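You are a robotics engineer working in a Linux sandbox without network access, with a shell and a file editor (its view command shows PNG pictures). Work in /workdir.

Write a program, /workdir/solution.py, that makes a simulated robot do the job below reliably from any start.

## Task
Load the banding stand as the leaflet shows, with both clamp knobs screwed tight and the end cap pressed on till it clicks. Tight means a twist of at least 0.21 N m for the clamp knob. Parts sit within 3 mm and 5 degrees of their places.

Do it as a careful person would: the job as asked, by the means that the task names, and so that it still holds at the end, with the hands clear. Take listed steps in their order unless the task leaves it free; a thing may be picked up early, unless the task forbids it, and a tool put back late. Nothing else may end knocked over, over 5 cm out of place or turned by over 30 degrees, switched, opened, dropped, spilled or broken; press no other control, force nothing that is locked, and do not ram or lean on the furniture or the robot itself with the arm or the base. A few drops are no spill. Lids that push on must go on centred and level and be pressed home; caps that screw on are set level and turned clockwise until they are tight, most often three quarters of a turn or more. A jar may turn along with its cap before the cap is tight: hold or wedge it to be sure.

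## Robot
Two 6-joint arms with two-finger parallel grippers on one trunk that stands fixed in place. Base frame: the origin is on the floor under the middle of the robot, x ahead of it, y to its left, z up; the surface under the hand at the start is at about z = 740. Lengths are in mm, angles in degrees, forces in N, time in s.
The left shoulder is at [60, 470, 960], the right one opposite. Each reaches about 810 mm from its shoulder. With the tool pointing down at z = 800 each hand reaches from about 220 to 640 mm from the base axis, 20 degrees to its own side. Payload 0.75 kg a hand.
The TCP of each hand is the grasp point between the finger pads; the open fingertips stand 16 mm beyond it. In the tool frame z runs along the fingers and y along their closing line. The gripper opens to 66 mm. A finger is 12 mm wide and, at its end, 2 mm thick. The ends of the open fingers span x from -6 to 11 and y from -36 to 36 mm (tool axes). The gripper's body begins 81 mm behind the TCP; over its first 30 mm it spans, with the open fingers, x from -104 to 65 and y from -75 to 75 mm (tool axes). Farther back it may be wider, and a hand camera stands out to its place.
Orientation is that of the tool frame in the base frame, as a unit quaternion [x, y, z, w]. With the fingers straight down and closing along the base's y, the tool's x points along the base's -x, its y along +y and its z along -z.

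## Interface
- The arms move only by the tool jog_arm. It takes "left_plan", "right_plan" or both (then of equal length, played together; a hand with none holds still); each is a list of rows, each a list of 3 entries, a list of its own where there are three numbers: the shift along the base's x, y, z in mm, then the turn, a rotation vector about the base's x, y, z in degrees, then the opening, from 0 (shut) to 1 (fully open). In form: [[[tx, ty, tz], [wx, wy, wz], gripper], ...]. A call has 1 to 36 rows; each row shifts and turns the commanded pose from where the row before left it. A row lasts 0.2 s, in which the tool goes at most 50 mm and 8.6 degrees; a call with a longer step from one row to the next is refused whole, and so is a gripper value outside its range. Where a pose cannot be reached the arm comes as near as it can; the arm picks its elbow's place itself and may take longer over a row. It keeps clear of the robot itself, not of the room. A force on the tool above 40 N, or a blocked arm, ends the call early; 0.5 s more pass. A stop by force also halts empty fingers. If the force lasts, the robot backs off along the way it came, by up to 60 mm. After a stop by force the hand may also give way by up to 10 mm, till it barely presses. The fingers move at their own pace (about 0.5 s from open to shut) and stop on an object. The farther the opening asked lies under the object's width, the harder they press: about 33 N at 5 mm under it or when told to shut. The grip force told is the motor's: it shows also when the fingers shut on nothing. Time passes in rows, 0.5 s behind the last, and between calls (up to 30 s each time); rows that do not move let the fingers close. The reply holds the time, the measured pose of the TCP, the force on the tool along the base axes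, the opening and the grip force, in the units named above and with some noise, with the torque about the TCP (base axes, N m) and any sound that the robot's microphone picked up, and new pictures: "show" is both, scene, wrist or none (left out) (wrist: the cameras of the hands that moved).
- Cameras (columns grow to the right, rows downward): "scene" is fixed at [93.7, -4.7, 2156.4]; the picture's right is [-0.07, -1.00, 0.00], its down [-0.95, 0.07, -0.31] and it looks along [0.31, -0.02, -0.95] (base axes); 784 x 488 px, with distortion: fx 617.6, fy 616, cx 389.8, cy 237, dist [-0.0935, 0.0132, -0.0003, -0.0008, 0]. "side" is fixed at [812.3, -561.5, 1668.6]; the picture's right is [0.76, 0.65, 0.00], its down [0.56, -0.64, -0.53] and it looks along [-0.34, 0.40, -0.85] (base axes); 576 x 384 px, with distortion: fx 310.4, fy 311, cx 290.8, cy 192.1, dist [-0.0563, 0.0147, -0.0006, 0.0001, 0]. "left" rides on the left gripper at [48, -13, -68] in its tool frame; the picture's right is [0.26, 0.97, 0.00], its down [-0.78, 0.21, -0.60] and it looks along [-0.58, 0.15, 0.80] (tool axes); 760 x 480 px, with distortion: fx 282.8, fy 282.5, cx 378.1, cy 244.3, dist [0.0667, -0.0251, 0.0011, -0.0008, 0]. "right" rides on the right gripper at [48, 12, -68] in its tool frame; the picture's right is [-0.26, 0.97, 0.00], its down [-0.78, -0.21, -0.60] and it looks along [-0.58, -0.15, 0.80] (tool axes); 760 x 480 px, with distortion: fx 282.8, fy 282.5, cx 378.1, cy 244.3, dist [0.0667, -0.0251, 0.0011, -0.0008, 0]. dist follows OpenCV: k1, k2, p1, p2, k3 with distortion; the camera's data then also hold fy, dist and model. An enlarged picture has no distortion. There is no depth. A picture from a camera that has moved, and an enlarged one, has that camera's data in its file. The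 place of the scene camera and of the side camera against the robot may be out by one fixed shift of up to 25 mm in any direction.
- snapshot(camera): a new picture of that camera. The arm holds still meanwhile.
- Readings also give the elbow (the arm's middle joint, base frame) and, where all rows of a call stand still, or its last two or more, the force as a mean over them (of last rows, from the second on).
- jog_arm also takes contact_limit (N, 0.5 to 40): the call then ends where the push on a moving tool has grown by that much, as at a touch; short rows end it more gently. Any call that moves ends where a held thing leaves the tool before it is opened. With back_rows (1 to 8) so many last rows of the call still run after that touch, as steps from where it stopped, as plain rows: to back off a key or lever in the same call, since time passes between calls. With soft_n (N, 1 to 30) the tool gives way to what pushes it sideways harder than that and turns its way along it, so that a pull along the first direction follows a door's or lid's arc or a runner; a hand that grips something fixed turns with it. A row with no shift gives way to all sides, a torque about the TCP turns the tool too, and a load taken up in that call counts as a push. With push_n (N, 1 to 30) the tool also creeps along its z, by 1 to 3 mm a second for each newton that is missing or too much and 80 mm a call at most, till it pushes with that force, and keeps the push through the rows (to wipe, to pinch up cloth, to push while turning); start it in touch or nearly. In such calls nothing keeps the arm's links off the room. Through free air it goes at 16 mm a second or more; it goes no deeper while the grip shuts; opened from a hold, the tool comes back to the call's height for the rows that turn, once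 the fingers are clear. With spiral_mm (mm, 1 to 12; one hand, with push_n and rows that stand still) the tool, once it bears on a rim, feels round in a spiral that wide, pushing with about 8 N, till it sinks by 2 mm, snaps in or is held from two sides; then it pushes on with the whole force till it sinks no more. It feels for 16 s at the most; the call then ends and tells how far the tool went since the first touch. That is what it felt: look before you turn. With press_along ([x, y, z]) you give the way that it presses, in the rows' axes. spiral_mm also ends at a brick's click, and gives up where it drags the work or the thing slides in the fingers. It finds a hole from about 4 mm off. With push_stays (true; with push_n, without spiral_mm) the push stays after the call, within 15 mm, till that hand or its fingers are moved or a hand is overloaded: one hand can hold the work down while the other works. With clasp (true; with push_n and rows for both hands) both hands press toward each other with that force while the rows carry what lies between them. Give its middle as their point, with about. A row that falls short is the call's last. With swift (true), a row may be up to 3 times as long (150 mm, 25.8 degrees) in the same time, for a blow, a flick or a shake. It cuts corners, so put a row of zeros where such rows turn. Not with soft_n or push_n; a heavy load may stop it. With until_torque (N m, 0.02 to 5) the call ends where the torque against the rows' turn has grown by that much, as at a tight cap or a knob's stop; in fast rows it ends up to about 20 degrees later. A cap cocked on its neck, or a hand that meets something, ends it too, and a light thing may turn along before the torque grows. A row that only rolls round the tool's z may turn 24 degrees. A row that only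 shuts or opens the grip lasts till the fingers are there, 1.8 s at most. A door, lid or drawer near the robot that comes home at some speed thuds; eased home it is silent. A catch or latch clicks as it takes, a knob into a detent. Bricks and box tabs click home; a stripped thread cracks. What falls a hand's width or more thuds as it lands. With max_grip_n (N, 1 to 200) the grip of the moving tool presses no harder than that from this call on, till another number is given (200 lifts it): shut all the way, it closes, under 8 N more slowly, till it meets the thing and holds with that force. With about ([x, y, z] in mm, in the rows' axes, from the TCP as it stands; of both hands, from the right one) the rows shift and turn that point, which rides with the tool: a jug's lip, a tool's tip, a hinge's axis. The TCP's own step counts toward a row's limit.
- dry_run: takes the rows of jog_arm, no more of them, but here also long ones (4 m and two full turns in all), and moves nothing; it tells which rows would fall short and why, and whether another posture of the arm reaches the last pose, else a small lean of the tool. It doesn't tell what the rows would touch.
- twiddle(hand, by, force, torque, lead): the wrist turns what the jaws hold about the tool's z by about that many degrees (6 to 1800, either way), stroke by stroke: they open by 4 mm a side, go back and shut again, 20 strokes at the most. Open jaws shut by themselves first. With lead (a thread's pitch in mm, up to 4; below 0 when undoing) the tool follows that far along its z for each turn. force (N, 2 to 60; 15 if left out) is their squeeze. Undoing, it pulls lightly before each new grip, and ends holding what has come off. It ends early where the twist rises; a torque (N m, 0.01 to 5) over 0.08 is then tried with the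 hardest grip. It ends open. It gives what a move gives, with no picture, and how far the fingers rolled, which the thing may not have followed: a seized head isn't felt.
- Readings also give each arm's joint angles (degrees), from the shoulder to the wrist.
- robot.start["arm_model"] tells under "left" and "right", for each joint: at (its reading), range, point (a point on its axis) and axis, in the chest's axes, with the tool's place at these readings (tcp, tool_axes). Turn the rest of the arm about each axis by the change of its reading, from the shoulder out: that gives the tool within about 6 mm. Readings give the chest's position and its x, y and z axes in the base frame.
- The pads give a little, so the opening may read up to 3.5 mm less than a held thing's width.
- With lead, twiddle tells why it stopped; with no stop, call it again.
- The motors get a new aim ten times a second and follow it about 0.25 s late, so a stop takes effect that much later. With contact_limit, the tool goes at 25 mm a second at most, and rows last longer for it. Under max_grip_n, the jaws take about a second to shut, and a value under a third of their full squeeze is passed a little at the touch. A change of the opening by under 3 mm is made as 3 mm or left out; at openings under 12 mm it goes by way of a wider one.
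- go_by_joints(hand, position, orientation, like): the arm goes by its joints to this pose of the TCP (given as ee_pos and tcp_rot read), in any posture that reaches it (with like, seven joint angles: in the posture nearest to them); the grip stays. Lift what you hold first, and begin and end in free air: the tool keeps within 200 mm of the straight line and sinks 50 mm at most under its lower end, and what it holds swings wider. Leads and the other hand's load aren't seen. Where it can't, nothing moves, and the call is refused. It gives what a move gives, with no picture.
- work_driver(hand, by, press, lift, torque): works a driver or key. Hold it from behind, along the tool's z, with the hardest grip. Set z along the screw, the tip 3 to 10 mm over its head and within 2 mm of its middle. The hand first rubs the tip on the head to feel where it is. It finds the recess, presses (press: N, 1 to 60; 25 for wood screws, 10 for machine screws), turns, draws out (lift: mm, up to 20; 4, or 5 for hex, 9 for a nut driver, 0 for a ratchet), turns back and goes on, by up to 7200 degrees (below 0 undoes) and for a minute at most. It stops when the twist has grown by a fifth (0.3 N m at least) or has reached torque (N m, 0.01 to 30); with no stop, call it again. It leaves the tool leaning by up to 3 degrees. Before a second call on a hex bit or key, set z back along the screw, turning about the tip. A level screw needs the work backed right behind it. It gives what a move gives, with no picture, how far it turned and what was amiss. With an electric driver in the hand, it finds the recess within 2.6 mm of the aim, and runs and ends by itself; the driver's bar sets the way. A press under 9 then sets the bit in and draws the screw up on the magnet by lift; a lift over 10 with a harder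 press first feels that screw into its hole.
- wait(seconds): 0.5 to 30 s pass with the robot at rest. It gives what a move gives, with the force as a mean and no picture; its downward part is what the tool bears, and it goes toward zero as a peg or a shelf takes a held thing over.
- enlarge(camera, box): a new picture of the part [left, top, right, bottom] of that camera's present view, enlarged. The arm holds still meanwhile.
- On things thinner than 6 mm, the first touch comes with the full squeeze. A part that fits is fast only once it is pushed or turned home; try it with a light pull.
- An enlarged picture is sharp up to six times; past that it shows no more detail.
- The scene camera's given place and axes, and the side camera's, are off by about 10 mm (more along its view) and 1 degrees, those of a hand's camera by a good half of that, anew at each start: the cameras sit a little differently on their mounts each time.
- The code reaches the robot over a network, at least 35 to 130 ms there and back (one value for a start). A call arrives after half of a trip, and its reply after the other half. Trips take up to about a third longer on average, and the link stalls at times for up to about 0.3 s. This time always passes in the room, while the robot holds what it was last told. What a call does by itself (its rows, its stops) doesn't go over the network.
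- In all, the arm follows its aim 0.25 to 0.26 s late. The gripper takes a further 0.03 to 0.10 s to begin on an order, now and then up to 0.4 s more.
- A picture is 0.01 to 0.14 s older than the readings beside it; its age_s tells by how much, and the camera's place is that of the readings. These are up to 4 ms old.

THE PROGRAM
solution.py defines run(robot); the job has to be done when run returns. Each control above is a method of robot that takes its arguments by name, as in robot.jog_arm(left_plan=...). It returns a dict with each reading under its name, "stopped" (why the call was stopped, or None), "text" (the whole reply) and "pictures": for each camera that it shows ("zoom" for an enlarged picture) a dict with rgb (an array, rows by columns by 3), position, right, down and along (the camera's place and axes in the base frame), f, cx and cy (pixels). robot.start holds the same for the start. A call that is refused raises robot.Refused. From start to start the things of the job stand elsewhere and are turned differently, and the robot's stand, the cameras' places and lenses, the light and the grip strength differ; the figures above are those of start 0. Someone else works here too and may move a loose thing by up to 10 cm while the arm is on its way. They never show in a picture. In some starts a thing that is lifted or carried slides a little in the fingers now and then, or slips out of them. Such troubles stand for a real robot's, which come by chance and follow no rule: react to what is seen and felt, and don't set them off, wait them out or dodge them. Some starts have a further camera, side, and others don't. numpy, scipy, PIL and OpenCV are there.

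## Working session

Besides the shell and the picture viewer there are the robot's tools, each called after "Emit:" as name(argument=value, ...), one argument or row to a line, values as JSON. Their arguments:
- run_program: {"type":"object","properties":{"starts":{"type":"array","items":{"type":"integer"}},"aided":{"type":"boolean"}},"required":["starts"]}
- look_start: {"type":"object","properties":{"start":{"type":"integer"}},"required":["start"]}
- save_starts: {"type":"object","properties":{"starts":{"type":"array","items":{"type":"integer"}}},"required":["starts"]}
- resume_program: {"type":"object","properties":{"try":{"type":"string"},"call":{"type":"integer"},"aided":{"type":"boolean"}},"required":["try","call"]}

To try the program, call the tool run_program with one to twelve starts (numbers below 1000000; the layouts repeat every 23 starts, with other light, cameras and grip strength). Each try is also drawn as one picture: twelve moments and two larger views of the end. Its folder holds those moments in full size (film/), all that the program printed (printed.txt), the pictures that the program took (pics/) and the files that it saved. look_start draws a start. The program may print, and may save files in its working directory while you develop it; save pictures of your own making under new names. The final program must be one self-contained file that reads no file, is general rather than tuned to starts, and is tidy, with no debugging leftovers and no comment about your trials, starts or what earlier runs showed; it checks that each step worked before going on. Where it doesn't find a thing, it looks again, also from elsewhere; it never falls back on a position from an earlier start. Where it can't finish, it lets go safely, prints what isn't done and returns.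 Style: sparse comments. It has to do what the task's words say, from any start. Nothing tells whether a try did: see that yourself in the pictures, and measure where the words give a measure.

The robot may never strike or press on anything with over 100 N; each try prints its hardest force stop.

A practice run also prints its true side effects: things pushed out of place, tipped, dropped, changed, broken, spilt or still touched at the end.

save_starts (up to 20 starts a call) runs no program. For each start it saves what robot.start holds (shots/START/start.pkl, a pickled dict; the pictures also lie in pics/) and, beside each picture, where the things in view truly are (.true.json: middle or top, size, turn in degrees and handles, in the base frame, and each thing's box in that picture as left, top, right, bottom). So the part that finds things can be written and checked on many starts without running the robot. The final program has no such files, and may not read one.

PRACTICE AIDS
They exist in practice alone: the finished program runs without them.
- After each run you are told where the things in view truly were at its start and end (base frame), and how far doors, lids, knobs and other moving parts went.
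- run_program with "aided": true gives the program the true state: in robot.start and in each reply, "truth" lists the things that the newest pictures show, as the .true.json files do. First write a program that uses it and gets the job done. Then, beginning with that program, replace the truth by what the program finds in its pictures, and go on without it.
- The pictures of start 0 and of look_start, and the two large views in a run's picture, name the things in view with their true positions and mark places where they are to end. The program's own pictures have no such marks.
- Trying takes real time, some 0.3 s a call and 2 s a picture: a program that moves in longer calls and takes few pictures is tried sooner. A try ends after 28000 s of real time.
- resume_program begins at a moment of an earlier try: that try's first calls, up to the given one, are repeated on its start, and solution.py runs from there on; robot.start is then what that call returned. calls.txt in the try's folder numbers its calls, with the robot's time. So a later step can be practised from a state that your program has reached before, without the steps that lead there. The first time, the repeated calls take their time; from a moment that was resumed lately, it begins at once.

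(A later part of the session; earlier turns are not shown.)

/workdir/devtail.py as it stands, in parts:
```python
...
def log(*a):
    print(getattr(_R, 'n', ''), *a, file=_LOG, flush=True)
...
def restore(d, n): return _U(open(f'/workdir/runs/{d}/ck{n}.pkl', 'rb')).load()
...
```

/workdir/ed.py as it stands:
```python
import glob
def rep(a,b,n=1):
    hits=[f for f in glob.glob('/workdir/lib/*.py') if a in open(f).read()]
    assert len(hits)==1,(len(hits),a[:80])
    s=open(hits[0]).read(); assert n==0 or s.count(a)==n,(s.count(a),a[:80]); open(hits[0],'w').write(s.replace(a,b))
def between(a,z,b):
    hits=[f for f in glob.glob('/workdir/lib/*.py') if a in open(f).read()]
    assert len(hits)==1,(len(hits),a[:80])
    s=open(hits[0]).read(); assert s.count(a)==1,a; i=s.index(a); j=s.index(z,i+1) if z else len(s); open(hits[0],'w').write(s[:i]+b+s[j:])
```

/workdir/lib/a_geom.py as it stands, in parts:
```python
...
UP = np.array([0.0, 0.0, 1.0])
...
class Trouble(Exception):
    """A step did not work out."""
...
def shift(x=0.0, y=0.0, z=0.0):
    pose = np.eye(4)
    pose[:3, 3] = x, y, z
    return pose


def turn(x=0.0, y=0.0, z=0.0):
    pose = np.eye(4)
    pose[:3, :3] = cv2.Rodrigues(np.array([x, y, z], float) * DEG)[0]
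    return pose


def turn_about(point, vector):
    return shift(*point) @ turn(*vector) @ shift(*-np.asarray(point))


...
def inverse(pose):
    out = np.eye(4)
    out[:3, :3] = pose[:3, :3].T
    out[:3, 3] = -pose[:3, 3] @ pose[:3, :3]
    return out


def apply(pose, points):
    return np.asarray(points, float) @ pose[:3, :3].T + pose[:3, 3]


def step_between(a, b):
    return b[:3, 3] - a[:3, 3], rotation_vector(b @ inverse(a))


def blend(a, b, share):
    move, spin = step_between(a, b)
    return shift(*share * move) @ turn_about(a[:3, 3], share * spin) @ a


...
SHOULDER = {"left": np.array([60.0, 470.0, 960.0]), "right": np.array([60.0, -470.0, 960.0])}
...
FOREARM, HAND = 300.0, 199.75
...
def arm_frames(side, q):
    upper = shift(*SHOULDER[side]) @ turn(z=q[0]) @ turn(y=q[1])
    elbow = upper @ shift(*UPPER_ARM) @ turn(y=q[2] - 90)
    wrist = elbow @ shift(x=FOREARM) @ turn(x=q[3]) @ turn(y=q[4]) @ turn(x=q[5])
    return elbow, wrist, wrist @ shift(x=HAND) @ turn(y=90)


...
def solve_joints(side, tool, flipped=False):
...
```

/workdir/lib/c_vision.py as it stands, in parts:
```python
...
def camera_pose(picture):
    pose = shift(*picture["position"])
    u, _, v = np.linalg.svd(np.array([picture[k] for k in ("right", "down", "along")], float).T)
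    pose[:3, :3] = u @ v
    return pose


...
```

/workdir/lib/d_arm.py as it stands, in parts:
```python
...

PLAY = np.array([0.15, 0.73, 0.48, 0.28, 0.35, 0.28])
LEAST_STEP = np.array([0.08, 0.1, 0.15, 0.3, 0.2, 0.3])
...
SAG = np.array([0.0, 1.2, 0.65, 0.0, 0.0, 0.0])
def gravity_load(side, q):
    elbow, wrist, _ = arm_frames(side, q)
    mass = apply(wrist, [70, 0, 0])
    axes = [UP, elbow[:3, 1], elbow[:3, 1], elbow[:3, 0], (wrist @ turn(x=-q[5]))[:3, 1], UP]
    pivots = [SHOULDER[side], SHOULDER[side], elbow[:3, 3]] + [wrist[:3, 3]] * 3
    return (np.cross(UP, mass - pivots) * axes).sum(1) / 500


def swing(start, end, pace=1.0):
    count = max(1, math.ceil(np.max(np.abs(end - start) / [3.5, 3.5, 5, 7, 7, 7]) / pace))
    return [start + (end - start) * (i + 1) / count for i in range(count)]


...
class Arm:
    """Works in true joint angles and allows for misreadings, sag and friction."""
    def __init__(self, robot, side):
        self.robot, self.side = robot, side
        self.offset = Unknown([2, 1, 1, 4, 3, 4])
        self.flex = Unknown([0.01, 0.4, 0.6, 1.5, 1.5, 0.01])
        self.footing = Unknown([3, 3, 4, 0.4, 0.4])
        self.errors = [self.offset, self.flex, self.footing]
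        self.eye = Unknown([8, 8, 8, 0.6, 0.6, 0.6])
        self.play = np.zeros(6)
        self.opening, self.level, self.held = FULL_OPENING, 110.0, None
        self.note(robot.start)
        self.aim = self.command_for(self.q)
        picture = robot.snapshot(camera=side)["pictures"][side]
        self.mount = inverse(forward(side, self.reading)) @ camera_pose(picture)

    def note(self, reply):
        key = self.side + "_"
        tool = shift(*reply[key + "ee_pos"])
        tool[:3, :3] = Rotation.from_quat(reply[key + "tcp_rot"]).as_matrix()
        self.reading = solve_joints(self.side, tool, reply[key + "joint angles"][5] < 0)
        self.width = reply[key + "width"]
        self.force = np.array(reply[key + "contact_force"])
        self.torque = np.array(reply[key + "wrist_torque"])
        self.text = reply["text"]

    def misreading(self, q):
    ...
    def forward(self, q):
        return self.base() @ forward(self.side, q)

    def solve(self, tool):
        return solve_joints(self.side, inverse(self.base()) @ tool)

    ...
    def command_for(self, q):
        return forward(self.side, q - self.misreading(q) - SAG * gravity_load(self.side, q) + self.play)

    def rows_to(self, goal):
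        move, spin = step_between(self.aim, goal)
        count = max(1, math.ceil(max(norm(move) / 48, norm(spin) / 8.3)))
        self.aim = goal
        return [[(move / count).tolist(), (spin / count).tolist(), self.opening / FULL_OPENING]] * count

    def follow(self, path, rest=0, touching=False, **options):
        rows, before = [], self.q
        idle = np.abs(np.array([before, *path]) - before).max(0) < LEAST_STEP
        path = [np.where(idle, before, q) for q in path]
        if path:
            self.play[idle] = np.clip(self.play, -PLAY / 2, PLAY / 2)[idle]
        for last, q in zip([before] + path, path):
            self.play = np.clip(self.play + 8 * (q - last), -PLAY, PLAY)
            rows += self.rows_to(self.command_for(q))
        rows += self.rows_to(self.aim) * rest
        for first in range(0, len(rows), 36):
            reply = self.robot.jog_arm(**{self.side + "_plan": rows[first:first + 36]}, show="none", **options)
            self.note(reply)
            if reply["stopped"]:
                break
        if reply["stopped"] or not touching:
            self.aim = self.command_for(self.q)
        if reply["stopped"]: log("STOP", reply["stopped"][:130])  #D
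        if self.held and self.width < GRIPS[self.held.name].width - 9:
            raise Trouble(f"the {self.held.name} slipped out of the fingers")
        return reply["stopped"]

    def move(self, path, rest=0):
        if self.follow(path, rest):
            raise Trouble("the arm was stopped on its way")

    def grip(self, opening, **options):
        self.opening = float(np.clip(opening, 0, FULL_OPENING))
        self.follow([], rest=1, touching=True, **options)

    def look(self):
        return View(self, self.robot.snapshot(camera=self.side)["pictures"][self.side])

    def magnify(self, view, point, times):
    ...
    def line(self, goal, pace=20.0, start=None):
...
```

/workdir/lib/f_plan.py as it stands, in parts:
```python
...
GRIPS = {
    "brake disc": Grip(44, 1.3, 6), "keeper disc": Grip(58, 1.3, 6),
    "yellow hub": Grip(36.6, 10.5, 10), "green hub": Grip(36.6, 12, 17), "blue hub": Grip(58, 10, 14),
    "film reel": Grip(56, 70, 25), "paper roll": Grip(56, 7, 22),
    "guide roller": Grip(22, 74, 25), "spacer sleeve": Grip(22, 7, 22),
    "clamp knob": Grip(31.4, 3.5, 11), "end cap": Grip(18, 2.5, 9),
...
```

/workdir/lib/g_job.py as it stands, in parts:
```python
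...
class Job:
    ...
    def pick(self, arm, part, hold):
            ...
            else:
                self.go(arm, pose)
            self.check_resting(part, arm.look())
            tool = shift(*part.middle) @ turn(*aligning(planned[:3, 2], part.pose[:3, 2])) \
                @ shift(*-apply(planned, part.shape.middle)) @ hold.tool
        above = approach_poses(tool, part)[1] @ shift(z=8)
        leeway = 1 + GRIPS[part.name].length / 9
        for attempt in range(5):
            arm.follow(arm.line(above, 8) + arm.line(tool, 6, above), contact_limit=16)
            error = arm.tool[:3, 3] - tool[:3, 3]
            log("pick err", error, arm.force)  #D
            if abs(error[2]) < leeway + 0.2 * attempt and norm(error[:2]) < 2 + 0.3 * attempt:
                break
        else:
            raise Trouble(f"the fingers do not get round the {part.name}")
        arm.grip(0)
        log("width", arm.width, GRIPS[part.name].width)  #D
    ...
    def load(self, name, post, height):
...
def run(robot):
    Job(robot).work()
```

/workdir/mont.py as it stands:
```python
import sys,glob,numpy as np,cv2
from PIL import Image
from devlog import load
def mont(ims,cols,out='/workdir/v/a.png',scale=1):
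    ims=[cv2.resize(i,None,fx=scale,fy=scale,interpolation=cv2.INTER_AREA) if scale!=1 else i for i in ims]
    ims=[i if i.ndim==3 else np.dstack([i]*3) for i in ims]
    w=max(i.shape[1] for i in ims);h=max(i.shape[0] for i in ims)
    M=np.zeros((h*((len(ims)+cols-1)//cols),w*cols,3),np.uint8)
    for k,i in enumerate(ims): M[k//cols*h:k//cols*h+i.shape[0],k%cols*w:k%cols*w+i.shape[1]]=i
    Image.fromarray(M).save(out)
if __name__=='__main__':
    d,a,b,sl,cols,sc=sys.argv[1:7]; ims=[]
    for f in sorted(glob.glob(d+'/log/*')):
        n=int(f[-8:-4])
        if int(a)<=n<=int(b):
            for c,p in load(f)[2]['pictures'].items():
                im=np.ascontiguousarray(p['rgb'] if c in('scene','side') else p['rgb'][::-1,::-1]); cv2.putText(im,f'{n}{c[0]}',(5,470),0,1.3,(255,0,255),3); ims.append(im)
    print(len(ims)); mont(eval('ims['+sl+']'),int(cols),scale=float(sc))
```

```bash
cd /workdir && cat > t9.py <<'E'
from dev import *
import pickle
d,a,b,side='013_start4',201,276,'right'
job,_=restore(d,a)
arm=[x for x in job.arms if x.side==side][0]; aim=arm.aim
for n in range(a+1,b+1):
    nm,k,r=load(f'runs/{d}/log/{n:04d}.pkl')
    if nm=='snapshot' and side in r['pictures']:
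        v=solve_joints(side,camera_pose(r['pictures'][side])@inverse(arm.mount)); print('    creep',v-arm.reading)
    if nm!='jog_arm' or side+'_plan' not in k: continue
    Q=[solve_joints(side,aim)]
    for m,s,g in k[side+'_plan']: aim=shift(*m)@turn_about(aim[:3,3],s)@aim; Q.append(solve_joints(side,aim))
    q0=arm.reading; arm.note(r); qc=Q[-1]; Q=np.array(Q)
    print(n,len(Q)-1,arm.reading-qc,(Q[-1]-Q[max(0,len(Q)-4)]).round(1),(arm.reading-q0).round(1))
E
python t9.py
```

```text
217 17 [ 0.01  1.1  -0.32  0.16  1.45 -0.45] [ 5.   6.8 -4.6  0.  -4.3 -2.5] [ 40.4  55.3 -37.9   0.  -33.7 -20.6]
    creep [ 0.06  0.02 -0.   -0.13 -0.19  0.1 ]
219 6 [ 0.07  1.3  -0.69  0.21  1.14 -0.5 ] [ 0.   1.9 -0.  -0.  -2.   0.3] [-0.   7.2  1.6  0.  -8.8  1.5]
    creep [ 0.02  0.01 -0.05 -0.03 -0.11  0.12]
221 5 [ 0.01  0.97 -0.74  0.15  0.74 -0.45] [ 0.   1.9  1.1 -0.  -3.   0.2] [-0.1  3.   0.6 -0.  -4.8 -0.9]
222 5 [-0.29  1.05 -0.63 -0.04  0.77 -0.75] [ 0.8  2.6  2.4  2.  -2.4  2.1] [-0.2  0.5  0.1  0.2  0.4  0.4]
223 5 [-0.32  1.12 -1.32  0.28  1.57 -0.87] [ 0.8  2.6  2.4  2.  -2.4  2.1] [ 0.2 -0.  -0.8  0.1  0.8 -0.2]
224 5 [-0.29  1.17 -1.24  0.32  1.37 -1.24] [ 0.8  2.6  2.3  2.  -2.3  2.1] [ 0.1 -0.   0.8 -0.3 -1.  -0.2]
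225 1 [-0.28  1.16 -1.17  0.47  1.32 -0.97] [0. 0. 0. 0. 0. 0.] [ 0.  -0.   0.1  0.2 -0.   0.3]
226 5 [-0.21  3.05 -0.7   0.34  1.39 -0.64] [-0.  -1.4 -0.9  0.   2.3 -0. ] [ 0.  -2.5 -2.1 -0.1  5.3  0.4]
    creep [ 0.04  0.03 -0.03 -0.07 -0.18  0.04]
228 9 [-0.15  1.83 -0.51 -0.11  0.93 -0.18] [-6.5  0.1 -6.6  0.6  6.4 -1.7] [-26.    0.6 -26.4   2.3  25.2  -6.8]
    creep [-0.02 -0.04  0.06  0.06 -0.2  -0.13]
231 6 [-0.13  1.17 -0.9  -0.31  1.04  0.04] [ 0.8  1.   2.   2.1 -2.2 -2.1] [ 0.5  0.8  4.9 -0.1 -6.4  0.3]
232 6 [-0.08  1.42 -1.46 -0.04  1.64 -0.12] [ 0.8  2.5  2.9  2.1 -2.9 -2.1] [-0.3  0.9 -1.1  0.5  1.2 -0.4]
233 5 [ 0.02  1.25 -0.95 -0.08  1.07  0.12] [ 0.8  2.5  2.9  2.1 -2.8 -2.1] [ 0.  -0.4  1.  -0.3 -1.2  0.4]
234 6 [-0.08  1.27 -0.96 -0.11  1.09  0.07] [ 0.8  2.4  2.9  2.1 -2.9 -2.1] [-0.2  0.2 -0.5  0.   0.6 -0.3]
235 5 [ 0.05  1.5  -1.06 -0.42  1.15  0.34] [ 0.8  2.4  2.9  2.1 -2.9 -2.1] [ 0.2  0.2 -0.1 -0.3  0.1  0.3]
236 3 [ 0.07  1.34 -1.33 -0.11  1.45 -0.21] [-0.1  0.2  0.9 -0.1 -1.1  0.1] [-0.1 -0.   0.7  0.2 -0.8 -0.4]
237 2 [ 0.08  3.29 -0.42  0.03  1.2  -0.11] [-0.1 -1.9 -3.5  0.2  3.5 -0.4] [-0.   0.1 -2.6  0.3  3.2 -0.3]
238 3 [ 0.08  3.05 -0.11 -0.02  1.02 -0.43] [ 0.  -1.7 -2.9 -0.   3.8  1.2] [ 0.  -1.9 -2.6 -0.1  3.6  0.9]
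    creep [ 0.02  0.02 -0.    0.   -0.18 -0.04]
241 6 [-0.04  1.13 -0.91 -0.26  1.12  0.08] [ 0.8  1.   2.   2.1 -2.2 -2.1] [-0.1  1.   5.2 -0.2 -7.2 -0.5]
242 6 [ 0.01  1.25 -1.02 -0.36  1.14  0.18] [ 0.8  2.5  2.9  2.1 -2.8 -2.1] [ 0.1  0.6 -0.4 -0.   0.7  0.2]
243 3 [ 0.11  1.14 -1.85 -0.25  1.4  -0.14] [-0.1  0.2  1.1 -0.1 -1.3  0.1] [ 0.   0.1  0.3 -0.  -1.  -0.2]
244 2 [ 0.06  3.   -0.95 -0.13  1.61 -0.02] [ 0.  -1.8 -4.  -0.   3.4 -0.2] [-0.   0.  -3.1  0.1  3.7 -0.1]
245 3 [ 0.03  2.88 -0.17  0.04  0.87 -0.42] [ 0.  -1.8 -1.7 -0.   3.6  0.8] [-0.  -1.9 -0.9  0.1  2.8  0.5]
    creep [ 0.02 -0.03 -0.03 -0.15 -0.11  0.09]
248 7 [-0.11  1.3  -1.2   0.03  1.55 -0.16] [ 0.8  2.4  1.9  2.1 -2.1 -2.1] [-0.1  0.1  6.7 -0.  -8.7 -0.7]
249 5 [-0.13  1.64 -1.84 -0.12  1.8  -0.04] [ 0.8  2.5  2.8  2.1 -2.8 -2.1] [ 0.1  0.4 -0.6 -0.3  0.3  0.4]
250 5 [ 0.07  1.63 -1.74 -0.4   1.43  0.3 ] [ 0.8  2.5  2.8  2.1 -2.8 -2.1] [ 0.2 -0.4  0.7 -0.1 -0.6  0.2]
251 5 [-0.07  1.86 -2.01 -0.15  1.69  0.18] [ 0.8  2.5  2.8  2.1 -2.8 -2.1] [-0.3  0.2 -0.4  0.5  0.6 -0.5]
252 3 [ 0.03  1.54 -1.43  0.08  1.45 -0.23] [-0.1  0.2  1.  -0.1 -1.2  0.1] [ 0.  -0.1  1.6  0.1 -1.4 -0.3]
253 11 [ 0.04  1.16 -1.34 -0.22  1.59  0.05] [ 0.   2.3  1.7  0.  -4.  -0.1] [  0.3   5.8   9.9  -0.2 -16.   -0.5]
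254 1 [ 0.02  1.12 -0.9   0.28  1.11 -0.29] [0. 0. 0. 0. 0. 0.] [-0.  -0.   0.4  0.5 -0.5 -0.3]
255 9 [ 0.18  2.71 -0.17  0.06  1.15 -0.37] [-0.1 -3.5 -1.2 -0.1  3.7  0. ] [ -0.3 -11.4  -0.6  -0.7  12.4   0.4]
    creep [ 0.07  0.02 -0.01 -0.17 -0.08  0.17]
257 11 [ 0.66  1.87 -0.41 -0.95  0.4   1.14] [ -6.4  -3.1   8.9   2.3  -2.1 -14. ] [-31.6 -16.4  45.4  11.8 -12.5 -69.7]
    creep [-0.04 -0.1   0.11  0.25 -0.32 -0.31]
259 6 [ 0.53  0.54 -0.14 -1.14 -0.    1.09] [ 0.4  2.6  0.1  0.8 -2.7 -0.7] [  1.8   9.9   1.7   2.3 -11.5  -2.6]
    creep [-0.01 -0.02  0.03  0.15 -0.09 -0.12]
261 3 [ 0.62  0.75 -0.11 -1.51  0.39  1.54] [-0.1  2.6 -0.8  1.3 -2.3 -1. ] [ 0.   2.8 -0.8  0.9 -1.9 -0.6]
262 1 [ 0.63  0.79 -0.12 -1.48  0.35  1.63] [0. 0. 0. 0. 0. 0.] [ 0.   0.  -0.   0.  -0.   0.1]
263 5 [ 0.63  1.83  0.52 -1.01 -0.18  1.04] [-0.  -2.4 -0.3 -1.1  2.7  1.3] [ 0.  -5.4 -0.3 -2.4  5.4  2.9]
    creep [-0.01 -0.04  0.05  0.2  -0.12 -0.24]
265 13 [ 0.13  1.17 -0.04  0.26  0.71 -0.37] [ 4.1  2.1 -7.3 -2.7  4.  13.3] [ 22.   10.8 -41.  -14.1  23.6  73. ]
    creep [ 0.   -0.05  0.01 -0.   -0.13  0.02]
268 6 [ 0.1   0.95 -0.77 -0.2   1.02  0.14] [ 0.8  1.   1.4  2.1 -1.8 -2.1] [-0.1  3.3  1.9  0.4 -5.9 -0.3]
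269 3 [ 0.16  0.64 -1.11 -0.05  1.46 -0.3 ] [-0.1  0.7  0.5 -0.1 -1.3  0.1] [-0.   0.4  0.2  0.  -0.8 -0.3]
270 2 [ 0.16  3.1  -0.51 -0.02  1.    0.14] [-0.  -2.9 -2.2  0.   3.2 -0.3] [-0.  -0.4 -1.6  0.1  2.7  0.1]
271 3 [ 0.15  2.85 -0.15 -0.07  0.81 -0.34] [-0.  -3.5 -0.3 -0.   3.8  0.8] [-0.  -3.7  0.  -0.1  3.6  0.3]
    creep [ 0.01  0.   -0.01 -0.01 -0.1   0.01]
274 10 [-0.08  0.98 -1.06  0.18  1.31 -0.45] [ 0.8  2.5  1.5  2.1 -1.8 -2.1] [ -0.1  -0.6  10.    0.7 -17.5  -1.2]
275 5 [ 0.07  0.87 -0.74 -0.06  1.09 -0.02] [ 0.8  2.5  2.4  2.1 -2.5 -2.1] [ 0.3  0.2  0.3 -0.7  0.   1.1]
276 3 [ 0.06  1.1  -0.93  0.46  1.13 -0.7 ] [-0.1  0.7  0.4 -0.1 -1.1  0.1] [-0.1  0.9  0.2  0.4 -1.1 -0.5]
```

```bash
cd /workdir && cat > t9.py <<'E'
from dev import *
import pickle
import matplotlib; matplotlib.use('Agg'); import matplotlib.pyplot as plt
def calls(d,side):
    r=pickle.load(open(f'runs/{d}/log/0000.pkl','rb'))[2]
    arm=Arm.__new__(Arm); arm.side=side; arm.note(r); aim=forward(side,arm.reading-SAG*gravity_load(side,arm.reading)); seg=0
    for f in sorted(glob.glob(f'runs/{d}/log/*'))[1:]:
        nm,k,r=pickle.load(open(f,'rb'))
        if nm!='jog_arm' or side+'_plan' not in k: continue
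        Q=[solve_joints(side,aim)]
        for m,s,g in k[side+'_plan']: aim=shift(*m)@turn_about(aim[:3,3],s)@aim; Q.append(solve_joints(side,aim))
        arm.note(r)
        if r['stopped'] or any(q is None for q in Q): aim=forward(side,arm.reading-SAG*gravity_load(side,arm.reading)); seg+=1; continue
        Q=np.array(Q); dq=np.diff(Q,axis=0)[::-1]; run=np.zeros(6)
        for j in range(6):
            x=dq[:,j][np.abs(dq[:,j])>0.01]
            if len(x): run[j]=x[:np.argmax(np.r_[np.sign(x)!=np.sign(x[0]),True])].sum()
        yield int(f[-8:-4]),seg,arm.reading.copy(),arm.reading-Q[-1],run,gravity_load(side,arm.reading),'contact_limit' in k,arm.force[2]
if __name__=='__main__':
  fig,ax=plt.subplots(4,3,figsize=(15,11)); ax=ax.ravel()
  for i,side in enumerate(('left','right')):
    C=[c for c in calls(sys.argv[1],side) if c[7]<4]
    for j in range(6):
        for seg,mk in zip(sorted({c[1] for c in C}),'ox+^'):
            S=[c for c in C if abs(c[4][j])>2*PLAY[j]+.5 and c[1]==seg]
            ax[i*6+j].scatter([c[5][j] if j in(1,2,4) else c[2][j] for c in S],[c[3][j] for c in S],c=['r' if c[4][j]>0 else 'b' for c in S],marker=mk,s=[50 if c[6] else 14 for c in S])
        ax[i*6+j].set_title(side+str(j)); ax[i*6+j].grid()
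  plt.tight_layout(); plt.savefig('v/a.png',dpi=90)
E
python t9.py 013_start4
```

```text
Traceback (most recent call last):
  File "/workdir/t9.py", line 3, in <module>
    import matplotlib; matplotlib.use('Agg'); import matplotlib.pyplot as plt
    ^^^^^^^^^^^^^^^^^
ModuleNotFoundError: No module named 'matplotlib'
```

View /workdir/v/a.png

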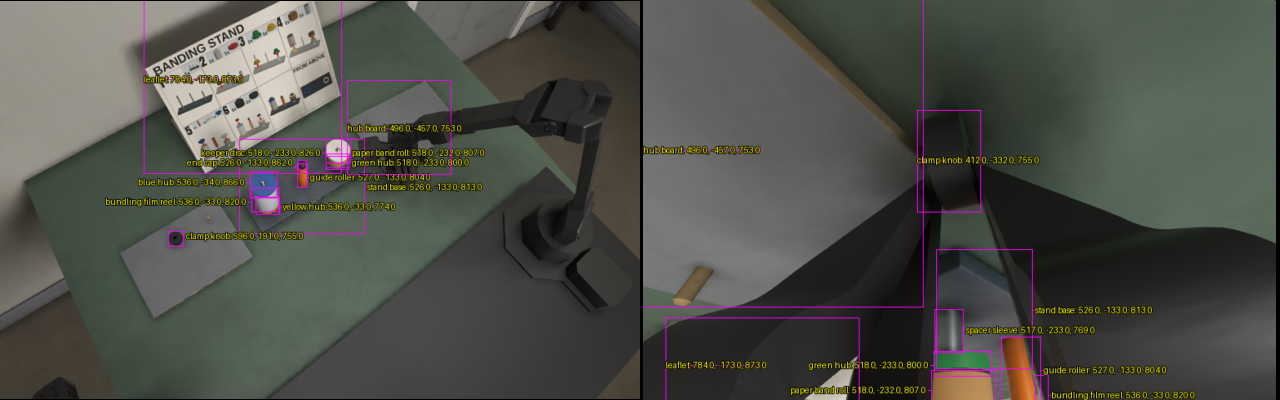

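```bash
cd /workdir && cat >> mont.py <<'E'
E
cat > plot.py <<'E'
import numpy as np,cv2
def scatter(x,y,c,title='',w=420,h=260,r=None):
    im=np.full((h,w,3),255,np.uint8); x=np.array(x,float); y=np.array(y,float)
    if not len(x): return im
    x0,x1,y0,y1=x.min(),x.max()+1e-6,y.min(),y.max()+1e-6
    for t in np.linspace(0,1,5):
        v=int(h-25-t*(h-45)); u=int(50+t*(w-70)); cv2.line(im,(50,v),(w-20,v),(220,220,220)); cv2.line(im,(u,20),(u,h-25),(220,220,220))
        cv2.putText(im,f'{y0+t*(y1-y0):.2f}',(2,v+4),0,.4,0); cv2.putText(im,f'{x0+t*(x1-x0):.2f}',(u-18,h-8),0,.4,0)
    for i,(a,b,k) in enumerate(zip(x,y,c)): cv2.circle(im,(int(50+(a-x0)/(x1-x0)*(w-70)),int(h-25-(b-y0)/(y1-y0)*(h-45))),r[i] if r else 2,k,-1)
    cv2.putText(im,title,(60,14),0,.5,0); return im
E
python - <<'E'
s=open('/workdir/t9.py').read()
s=s.replace("import matplotlib; matplotlib.use('Agg'); import matplotlib.pyplot as plt","from plot import scatter")
s=s[:s.index("  fig,ax")]+'''  ims=[]
  for i,side in enumerate(('left','right')):
    C=[c for c in calls(sys.argv[1],side) if c[7]<4]; seg=collections.Counter(c[1] for c in C).most_common(1)[0][0]
    for j in range(6):
        S=[c for c in C if abs(c[4][j])>2*PLAY[j]+.5 and c[1]==seg]
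        ims.append(scatter([c[5][j] if j in(1,2,4) else c[2][j] for c in S],[c[3][j] for c in S],[(255,0,0) if c[4][j]>0 else (0,0,255) for c in S],side+str(j),r=[5 if c[6] else 2 for c in S]))
  mont(ims,3)
'''
open('/workdir/t9.py','w').write(s)
E
python t9.py 013_start4
```

```text
(no output)
```

View /workdir/v/a.png

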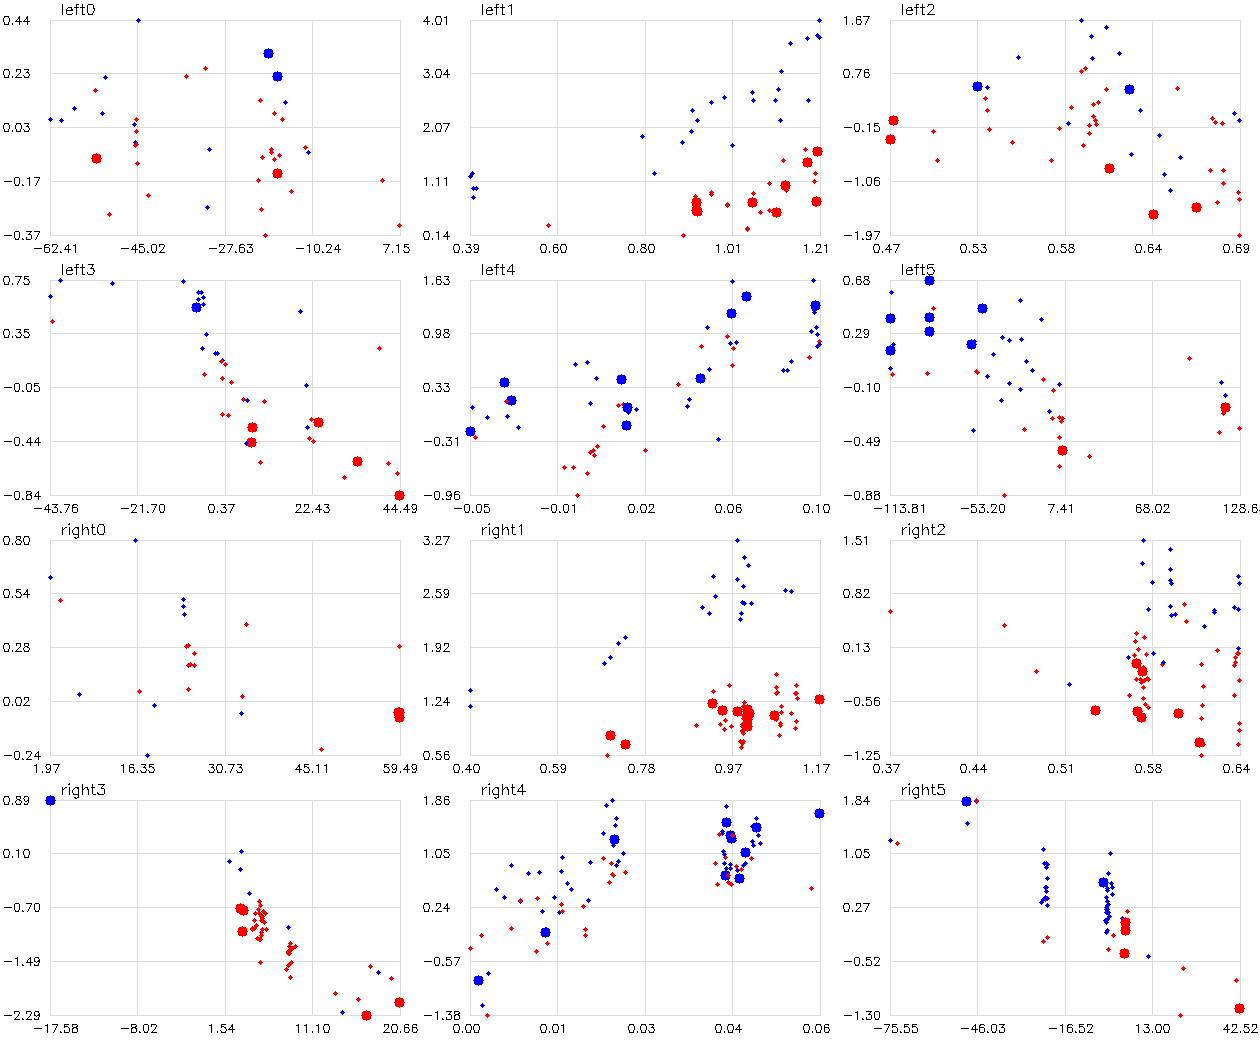

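```bash
cd /workdir && cat > t10.py <<'E'
from t9 import *
def jac(side,q):
    T=forward(side,q); return np.array([np.r_[step_between(T,forward(side,q+d))]/1e-3 for d in np.eye(6)*1e-3]).T
D=[]
for pat in sys.argv[1:]:
  for d in sorted(glob.glob(f'runs/{pat}*')):
    for side in SHOULDER:
        for c in calls(d[5:],side):
            if abs(c[7])<4: D.append(((d,side,c[1]),jac(side,c[2]),*c))
segs=sorted({d[0] for d in D}); N=24+6*len(segs); H=np.eye(N)*1e-3; g=np.zeros(N); rows=[]
for key,J,n,seg,q,e,run,load,cl,fz in D:
    s=np.clip(run/(PLAY+.1)/2,-1,1); sure=np.abs(run)>2*PLAY+.6
    A=np.zeros((6,N)); A[:,:6]=np.diag(load); A[:,6:12]=-np.diag(s); A[:,12:18]=-np.diag(s*np.abs(load)*[0,1,0,0,0,0]); A[:,18:24]=-np.diag(s*cl)
    i=24+6*segs.index(key); Ji=np.linalg.inv(J); A[:,i:i+6]=Ji
    C=Ji@np.diag([.6,.6,.6,.12,.12,.12])**2@Ji.T+np.diag(np.where(sure,.1,PLAY))**2; W=np.linalg.inv(C)
    H+=A.T@W@A; g+=A.T@W@e; rows.append((key,n,J,A,e,sure))
x=np.linalg.solve(H,g); print(x[:24].reshape(4,6)); print(np.sqrt(np.diag(np.linalg.inv(H)))[:24].reshape(4,6)); print(x[24:].reshape(-1,6)[:8])
R=[(k,n,J@(e-A@x)) for k,n,J,A,e,s in rows if s[[0,1,2,4]].all()]
print(len(R),np.std([r[2] for r in R],0))
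for lag in (1,2,4,8): print(lag,np.std([a[2]-b[2] for a,b in zip(R,R[lag:]) if a[0]==b[0]],0)/2**.5)
print('same place',np.std([a[2]-b[2] for a,b in zip(R,R[1:]) if a[0]==b[0] and b[1]==a[1]+1],0)/2**.5)
E
python t10.py 013; python t10.py 009 008
```

```text
[[ 0.    1.3   0.92  7.62  4.78  0.  ]
 [ 0.07 -0.06  0.42  0.18  0.14  0.19]
 [ 0.    0.89  0.    0.    0.    0.  ]
 [ 0.11  0.02  0.11  0.12  0.05  0.16]]
[[31.62  0.03  0.07  0.57  0.43 31.62]
 [ 0.01  0.06  0.01  0.02  0.01  0.02]
 [31.62  0.06 31.62 31.62 31.62 31.62]
 [ 0.05  0.03  0.05  0.05  0.04  0.05]]
[[ 1.61 -0.63 -0.35  0.03 -0.1   0.08]
 [ 0.47 -0.5  -0.47  0.09  0.04  0.03]
 [-0.58 -0.95 -3.4  -0.96  0.36  0.31]]
60 [1.26 1.19 1.09 0.21 0.25 0.21]
1 [1.16 1.2  1.12 0.19 0.25 0.18]
2 [1.13 1.15 1.17 0.21 0.28 0.19]
4 [1.26 1.21 1.04 0.23 0.3  0.21]
8 [1.35 1.1  1.15 0.2  0.24 0.22]
same place nan
[[0.   1.21 0.6  5.48 2.14 0.  ]
 [0.1  0.06 0.42 0.17 0.22 0.19]
 [0.   0.74 0.   0.   0.   0.  ]
 [0.   0.   0.   0.   0.   0.  ]]
[[31.62  0.02  0.05  0.44  0.45 31.62]
 [ 0.01  0.04  0.01  0.01  0.01  0.01]
 [31.62  0.04 31.62 31.62 31.62 31.62]
 [31.62 31.62 31.62 31.62 31.62 31.62]]
[[-0.58  0.53 -3.47  0.17  0.17  0.2 ]
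 [ 0.09  0.06 -2.04 -0.18  0.14  0.01]
 [-0.26 -0.9  -2.54  0.23  0.15  0.03]
 [-0.17 -0.38 -2.27 -0.07  0.09  0.01]
 [-0.07 -0.03 -2.57  0.19  0.1   0.03]
 [ 0.44  0.38 -1.52 -0.18  0.18 -0.07]
 [-0.23  0.23 -2.69  0.2   0.14  0.04]
 [ 0.22 -0.2  -2.11 -0.2   0.16 -0.16]]
252 [0.74 0.82 0.82 0.18 0.2  0.17]
1 [0.73 0.78 0.82 0.18 0.19 0.16]
2 [0.77 0.86 0.83 0.2  0.21 0.15]
4 [0.8  0.88 0.86 0.19 0.22 0.17]
8 [0.71 0.91 0.84 0.18 0.18 0.16]
same place [0.6  0.83 0.85 0.09 0.17 0.14]
numpy/_core/_methods.py:222: RuntimeWarning: Degrees of freedom <= 0 for slice
  ret = _var(a, axis=axis, dtype=dtype, out=out, ddof=ddof,
numpy/_core/_methods.py:180: RuntimeWarning: invalid value encountered in divide
  arrmean = um.true_divide(arrmean, div, out=arrmean,
numpy/_core/_methods.py:214: RuntimeWarning: invalid value encountered in scalar divide
  ret = ret.dtype.type(ret / rcount)
```

```bash
cd /workdir && cp -r lib old/lib_017 && python - <<'E'
from ed import *
between("PLAY = np.array([0.15","def swing(",'''PLAY, PLAY_UNDER_LOAD = np.array([0.09, 0.03, 0.42, 0.18, 0.19, 0.19]), np.array([0, 0.78, 0, 0, 0, 0])
SAG = np.array([0.0, 1.25, 0.7, 6.0, 3.2, 0.0])
GIVE_PER_NEWTON = 0.22
LEAST_STEP = np.array([0.08, 0.1, 0.15, 0.3, 0.2, 0.3])
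RUN_UP = np.array([0.5, 1.0, 1.4, 1.5, 1.6, 1.5])


def gravity_load(side, q, beyond_wrist=70.0):
    """The lever, in half metres, of a downward force about each joint."""
    elbow, wrist, _ = arm_frames(side, q)
    mass = apply(wrist, [beyond_wrist, 0, 0])
    axes = [UP, elbow[:3, 1], elbow[:3, 1], elbow[:3, 0], (wrist @ turn(x=-q[5]))[:3, 1], UP]
    pivots = [SHOULDER[side], SHOULDER[side], elbow[:3, 3]] + [wrist[:3, 3]] * 3
    return (np.cross(UP, mass - pivots) * axes).sum(1) / 500


''')
rep('''        self.aim = self.command_for(self.q)
        picture''','''        self.aim, self.landings = self.command_for(self.q), 0
        picture''')
rep('''        self.text = reply["text"]
''','''        self.heard = reply.get("heard") or ""
''')
between("    def follow(self, path","    def move(self",'''    def follow(self, path, rest=0, touching=False, **options):
        """Runs along joint poses; returns why it was stopped, if it was."""
        rows, before = [], self.q
        idle = np.abs(np.array([before, *path]) - before).max(0) < LEAST_STEP
        path = [np.where(idle, before, q) for q in path]
        for last, q in zip([before] + path, path):
            play = (PLAY + PLAY_UNDER_LOAD * gravity_load(self.side, q)) * np.where(idle, 0.3, 1)
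            self.play = np.clip(self.play + 8 * (q - last), -play, play)
            rows += self.rows_to(self.command_for(q))
        rows += self.rows_to(self.aim) * rest
        for first in range(0, len(rows), 36):
            reply = self.robot.jog_arm(**{self.side + "_plan": rows[first:first + 36]}, show="none", **options)
            self.note(reply)
            if self.heard: log("HEARD", self.heard)  #D
            if reply["stopped"]:
                break
        if reply["stopped"]:
            self.aim, self.landings = self.command_for(self.q), 0
            log("STOP", reply["stopped"][:100])  #D
        elif not touching:
            self.aim = blend(self.aim, self.command_for(self.q), max(0.35, 1 / (1.3 + self.landings)))
            self.landings += 1
        if self.held and not self.grasps(self.held):
            raise Trouble(f"the {self.held.name} slipped out of the fingers")
        return reply["stopped"]

    def grasps(self, part):
        return -6 < self.width - GRIPS[part.name].width < 3.5

    def pushing(self, q, force):
        return q + GIVE_PER_NEWTON * force * gravity_load(self.side, q, HAND)

''')
E
python - <<'E'
import pickle
r=pickle.load(open('/workdir/runs/015_start4/log/0342.pkl','rb'))[2]; print([k for k in r if 'left' not in k], repr(r.get('heard')))
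E
```

```text
['stopped', 'text', 't', 'right_ee_pos', 'right_tcp_rot', 'right_contact_force', 'right_wrist_torque', 'right_width', 'right_finger_force', 'right_joint angles', 'right_elbow', "right joints allow a turn about the tool's z of", 'chest position', 'chest axes', 'heard', 'truth', 'pictures'] 'snap'
```

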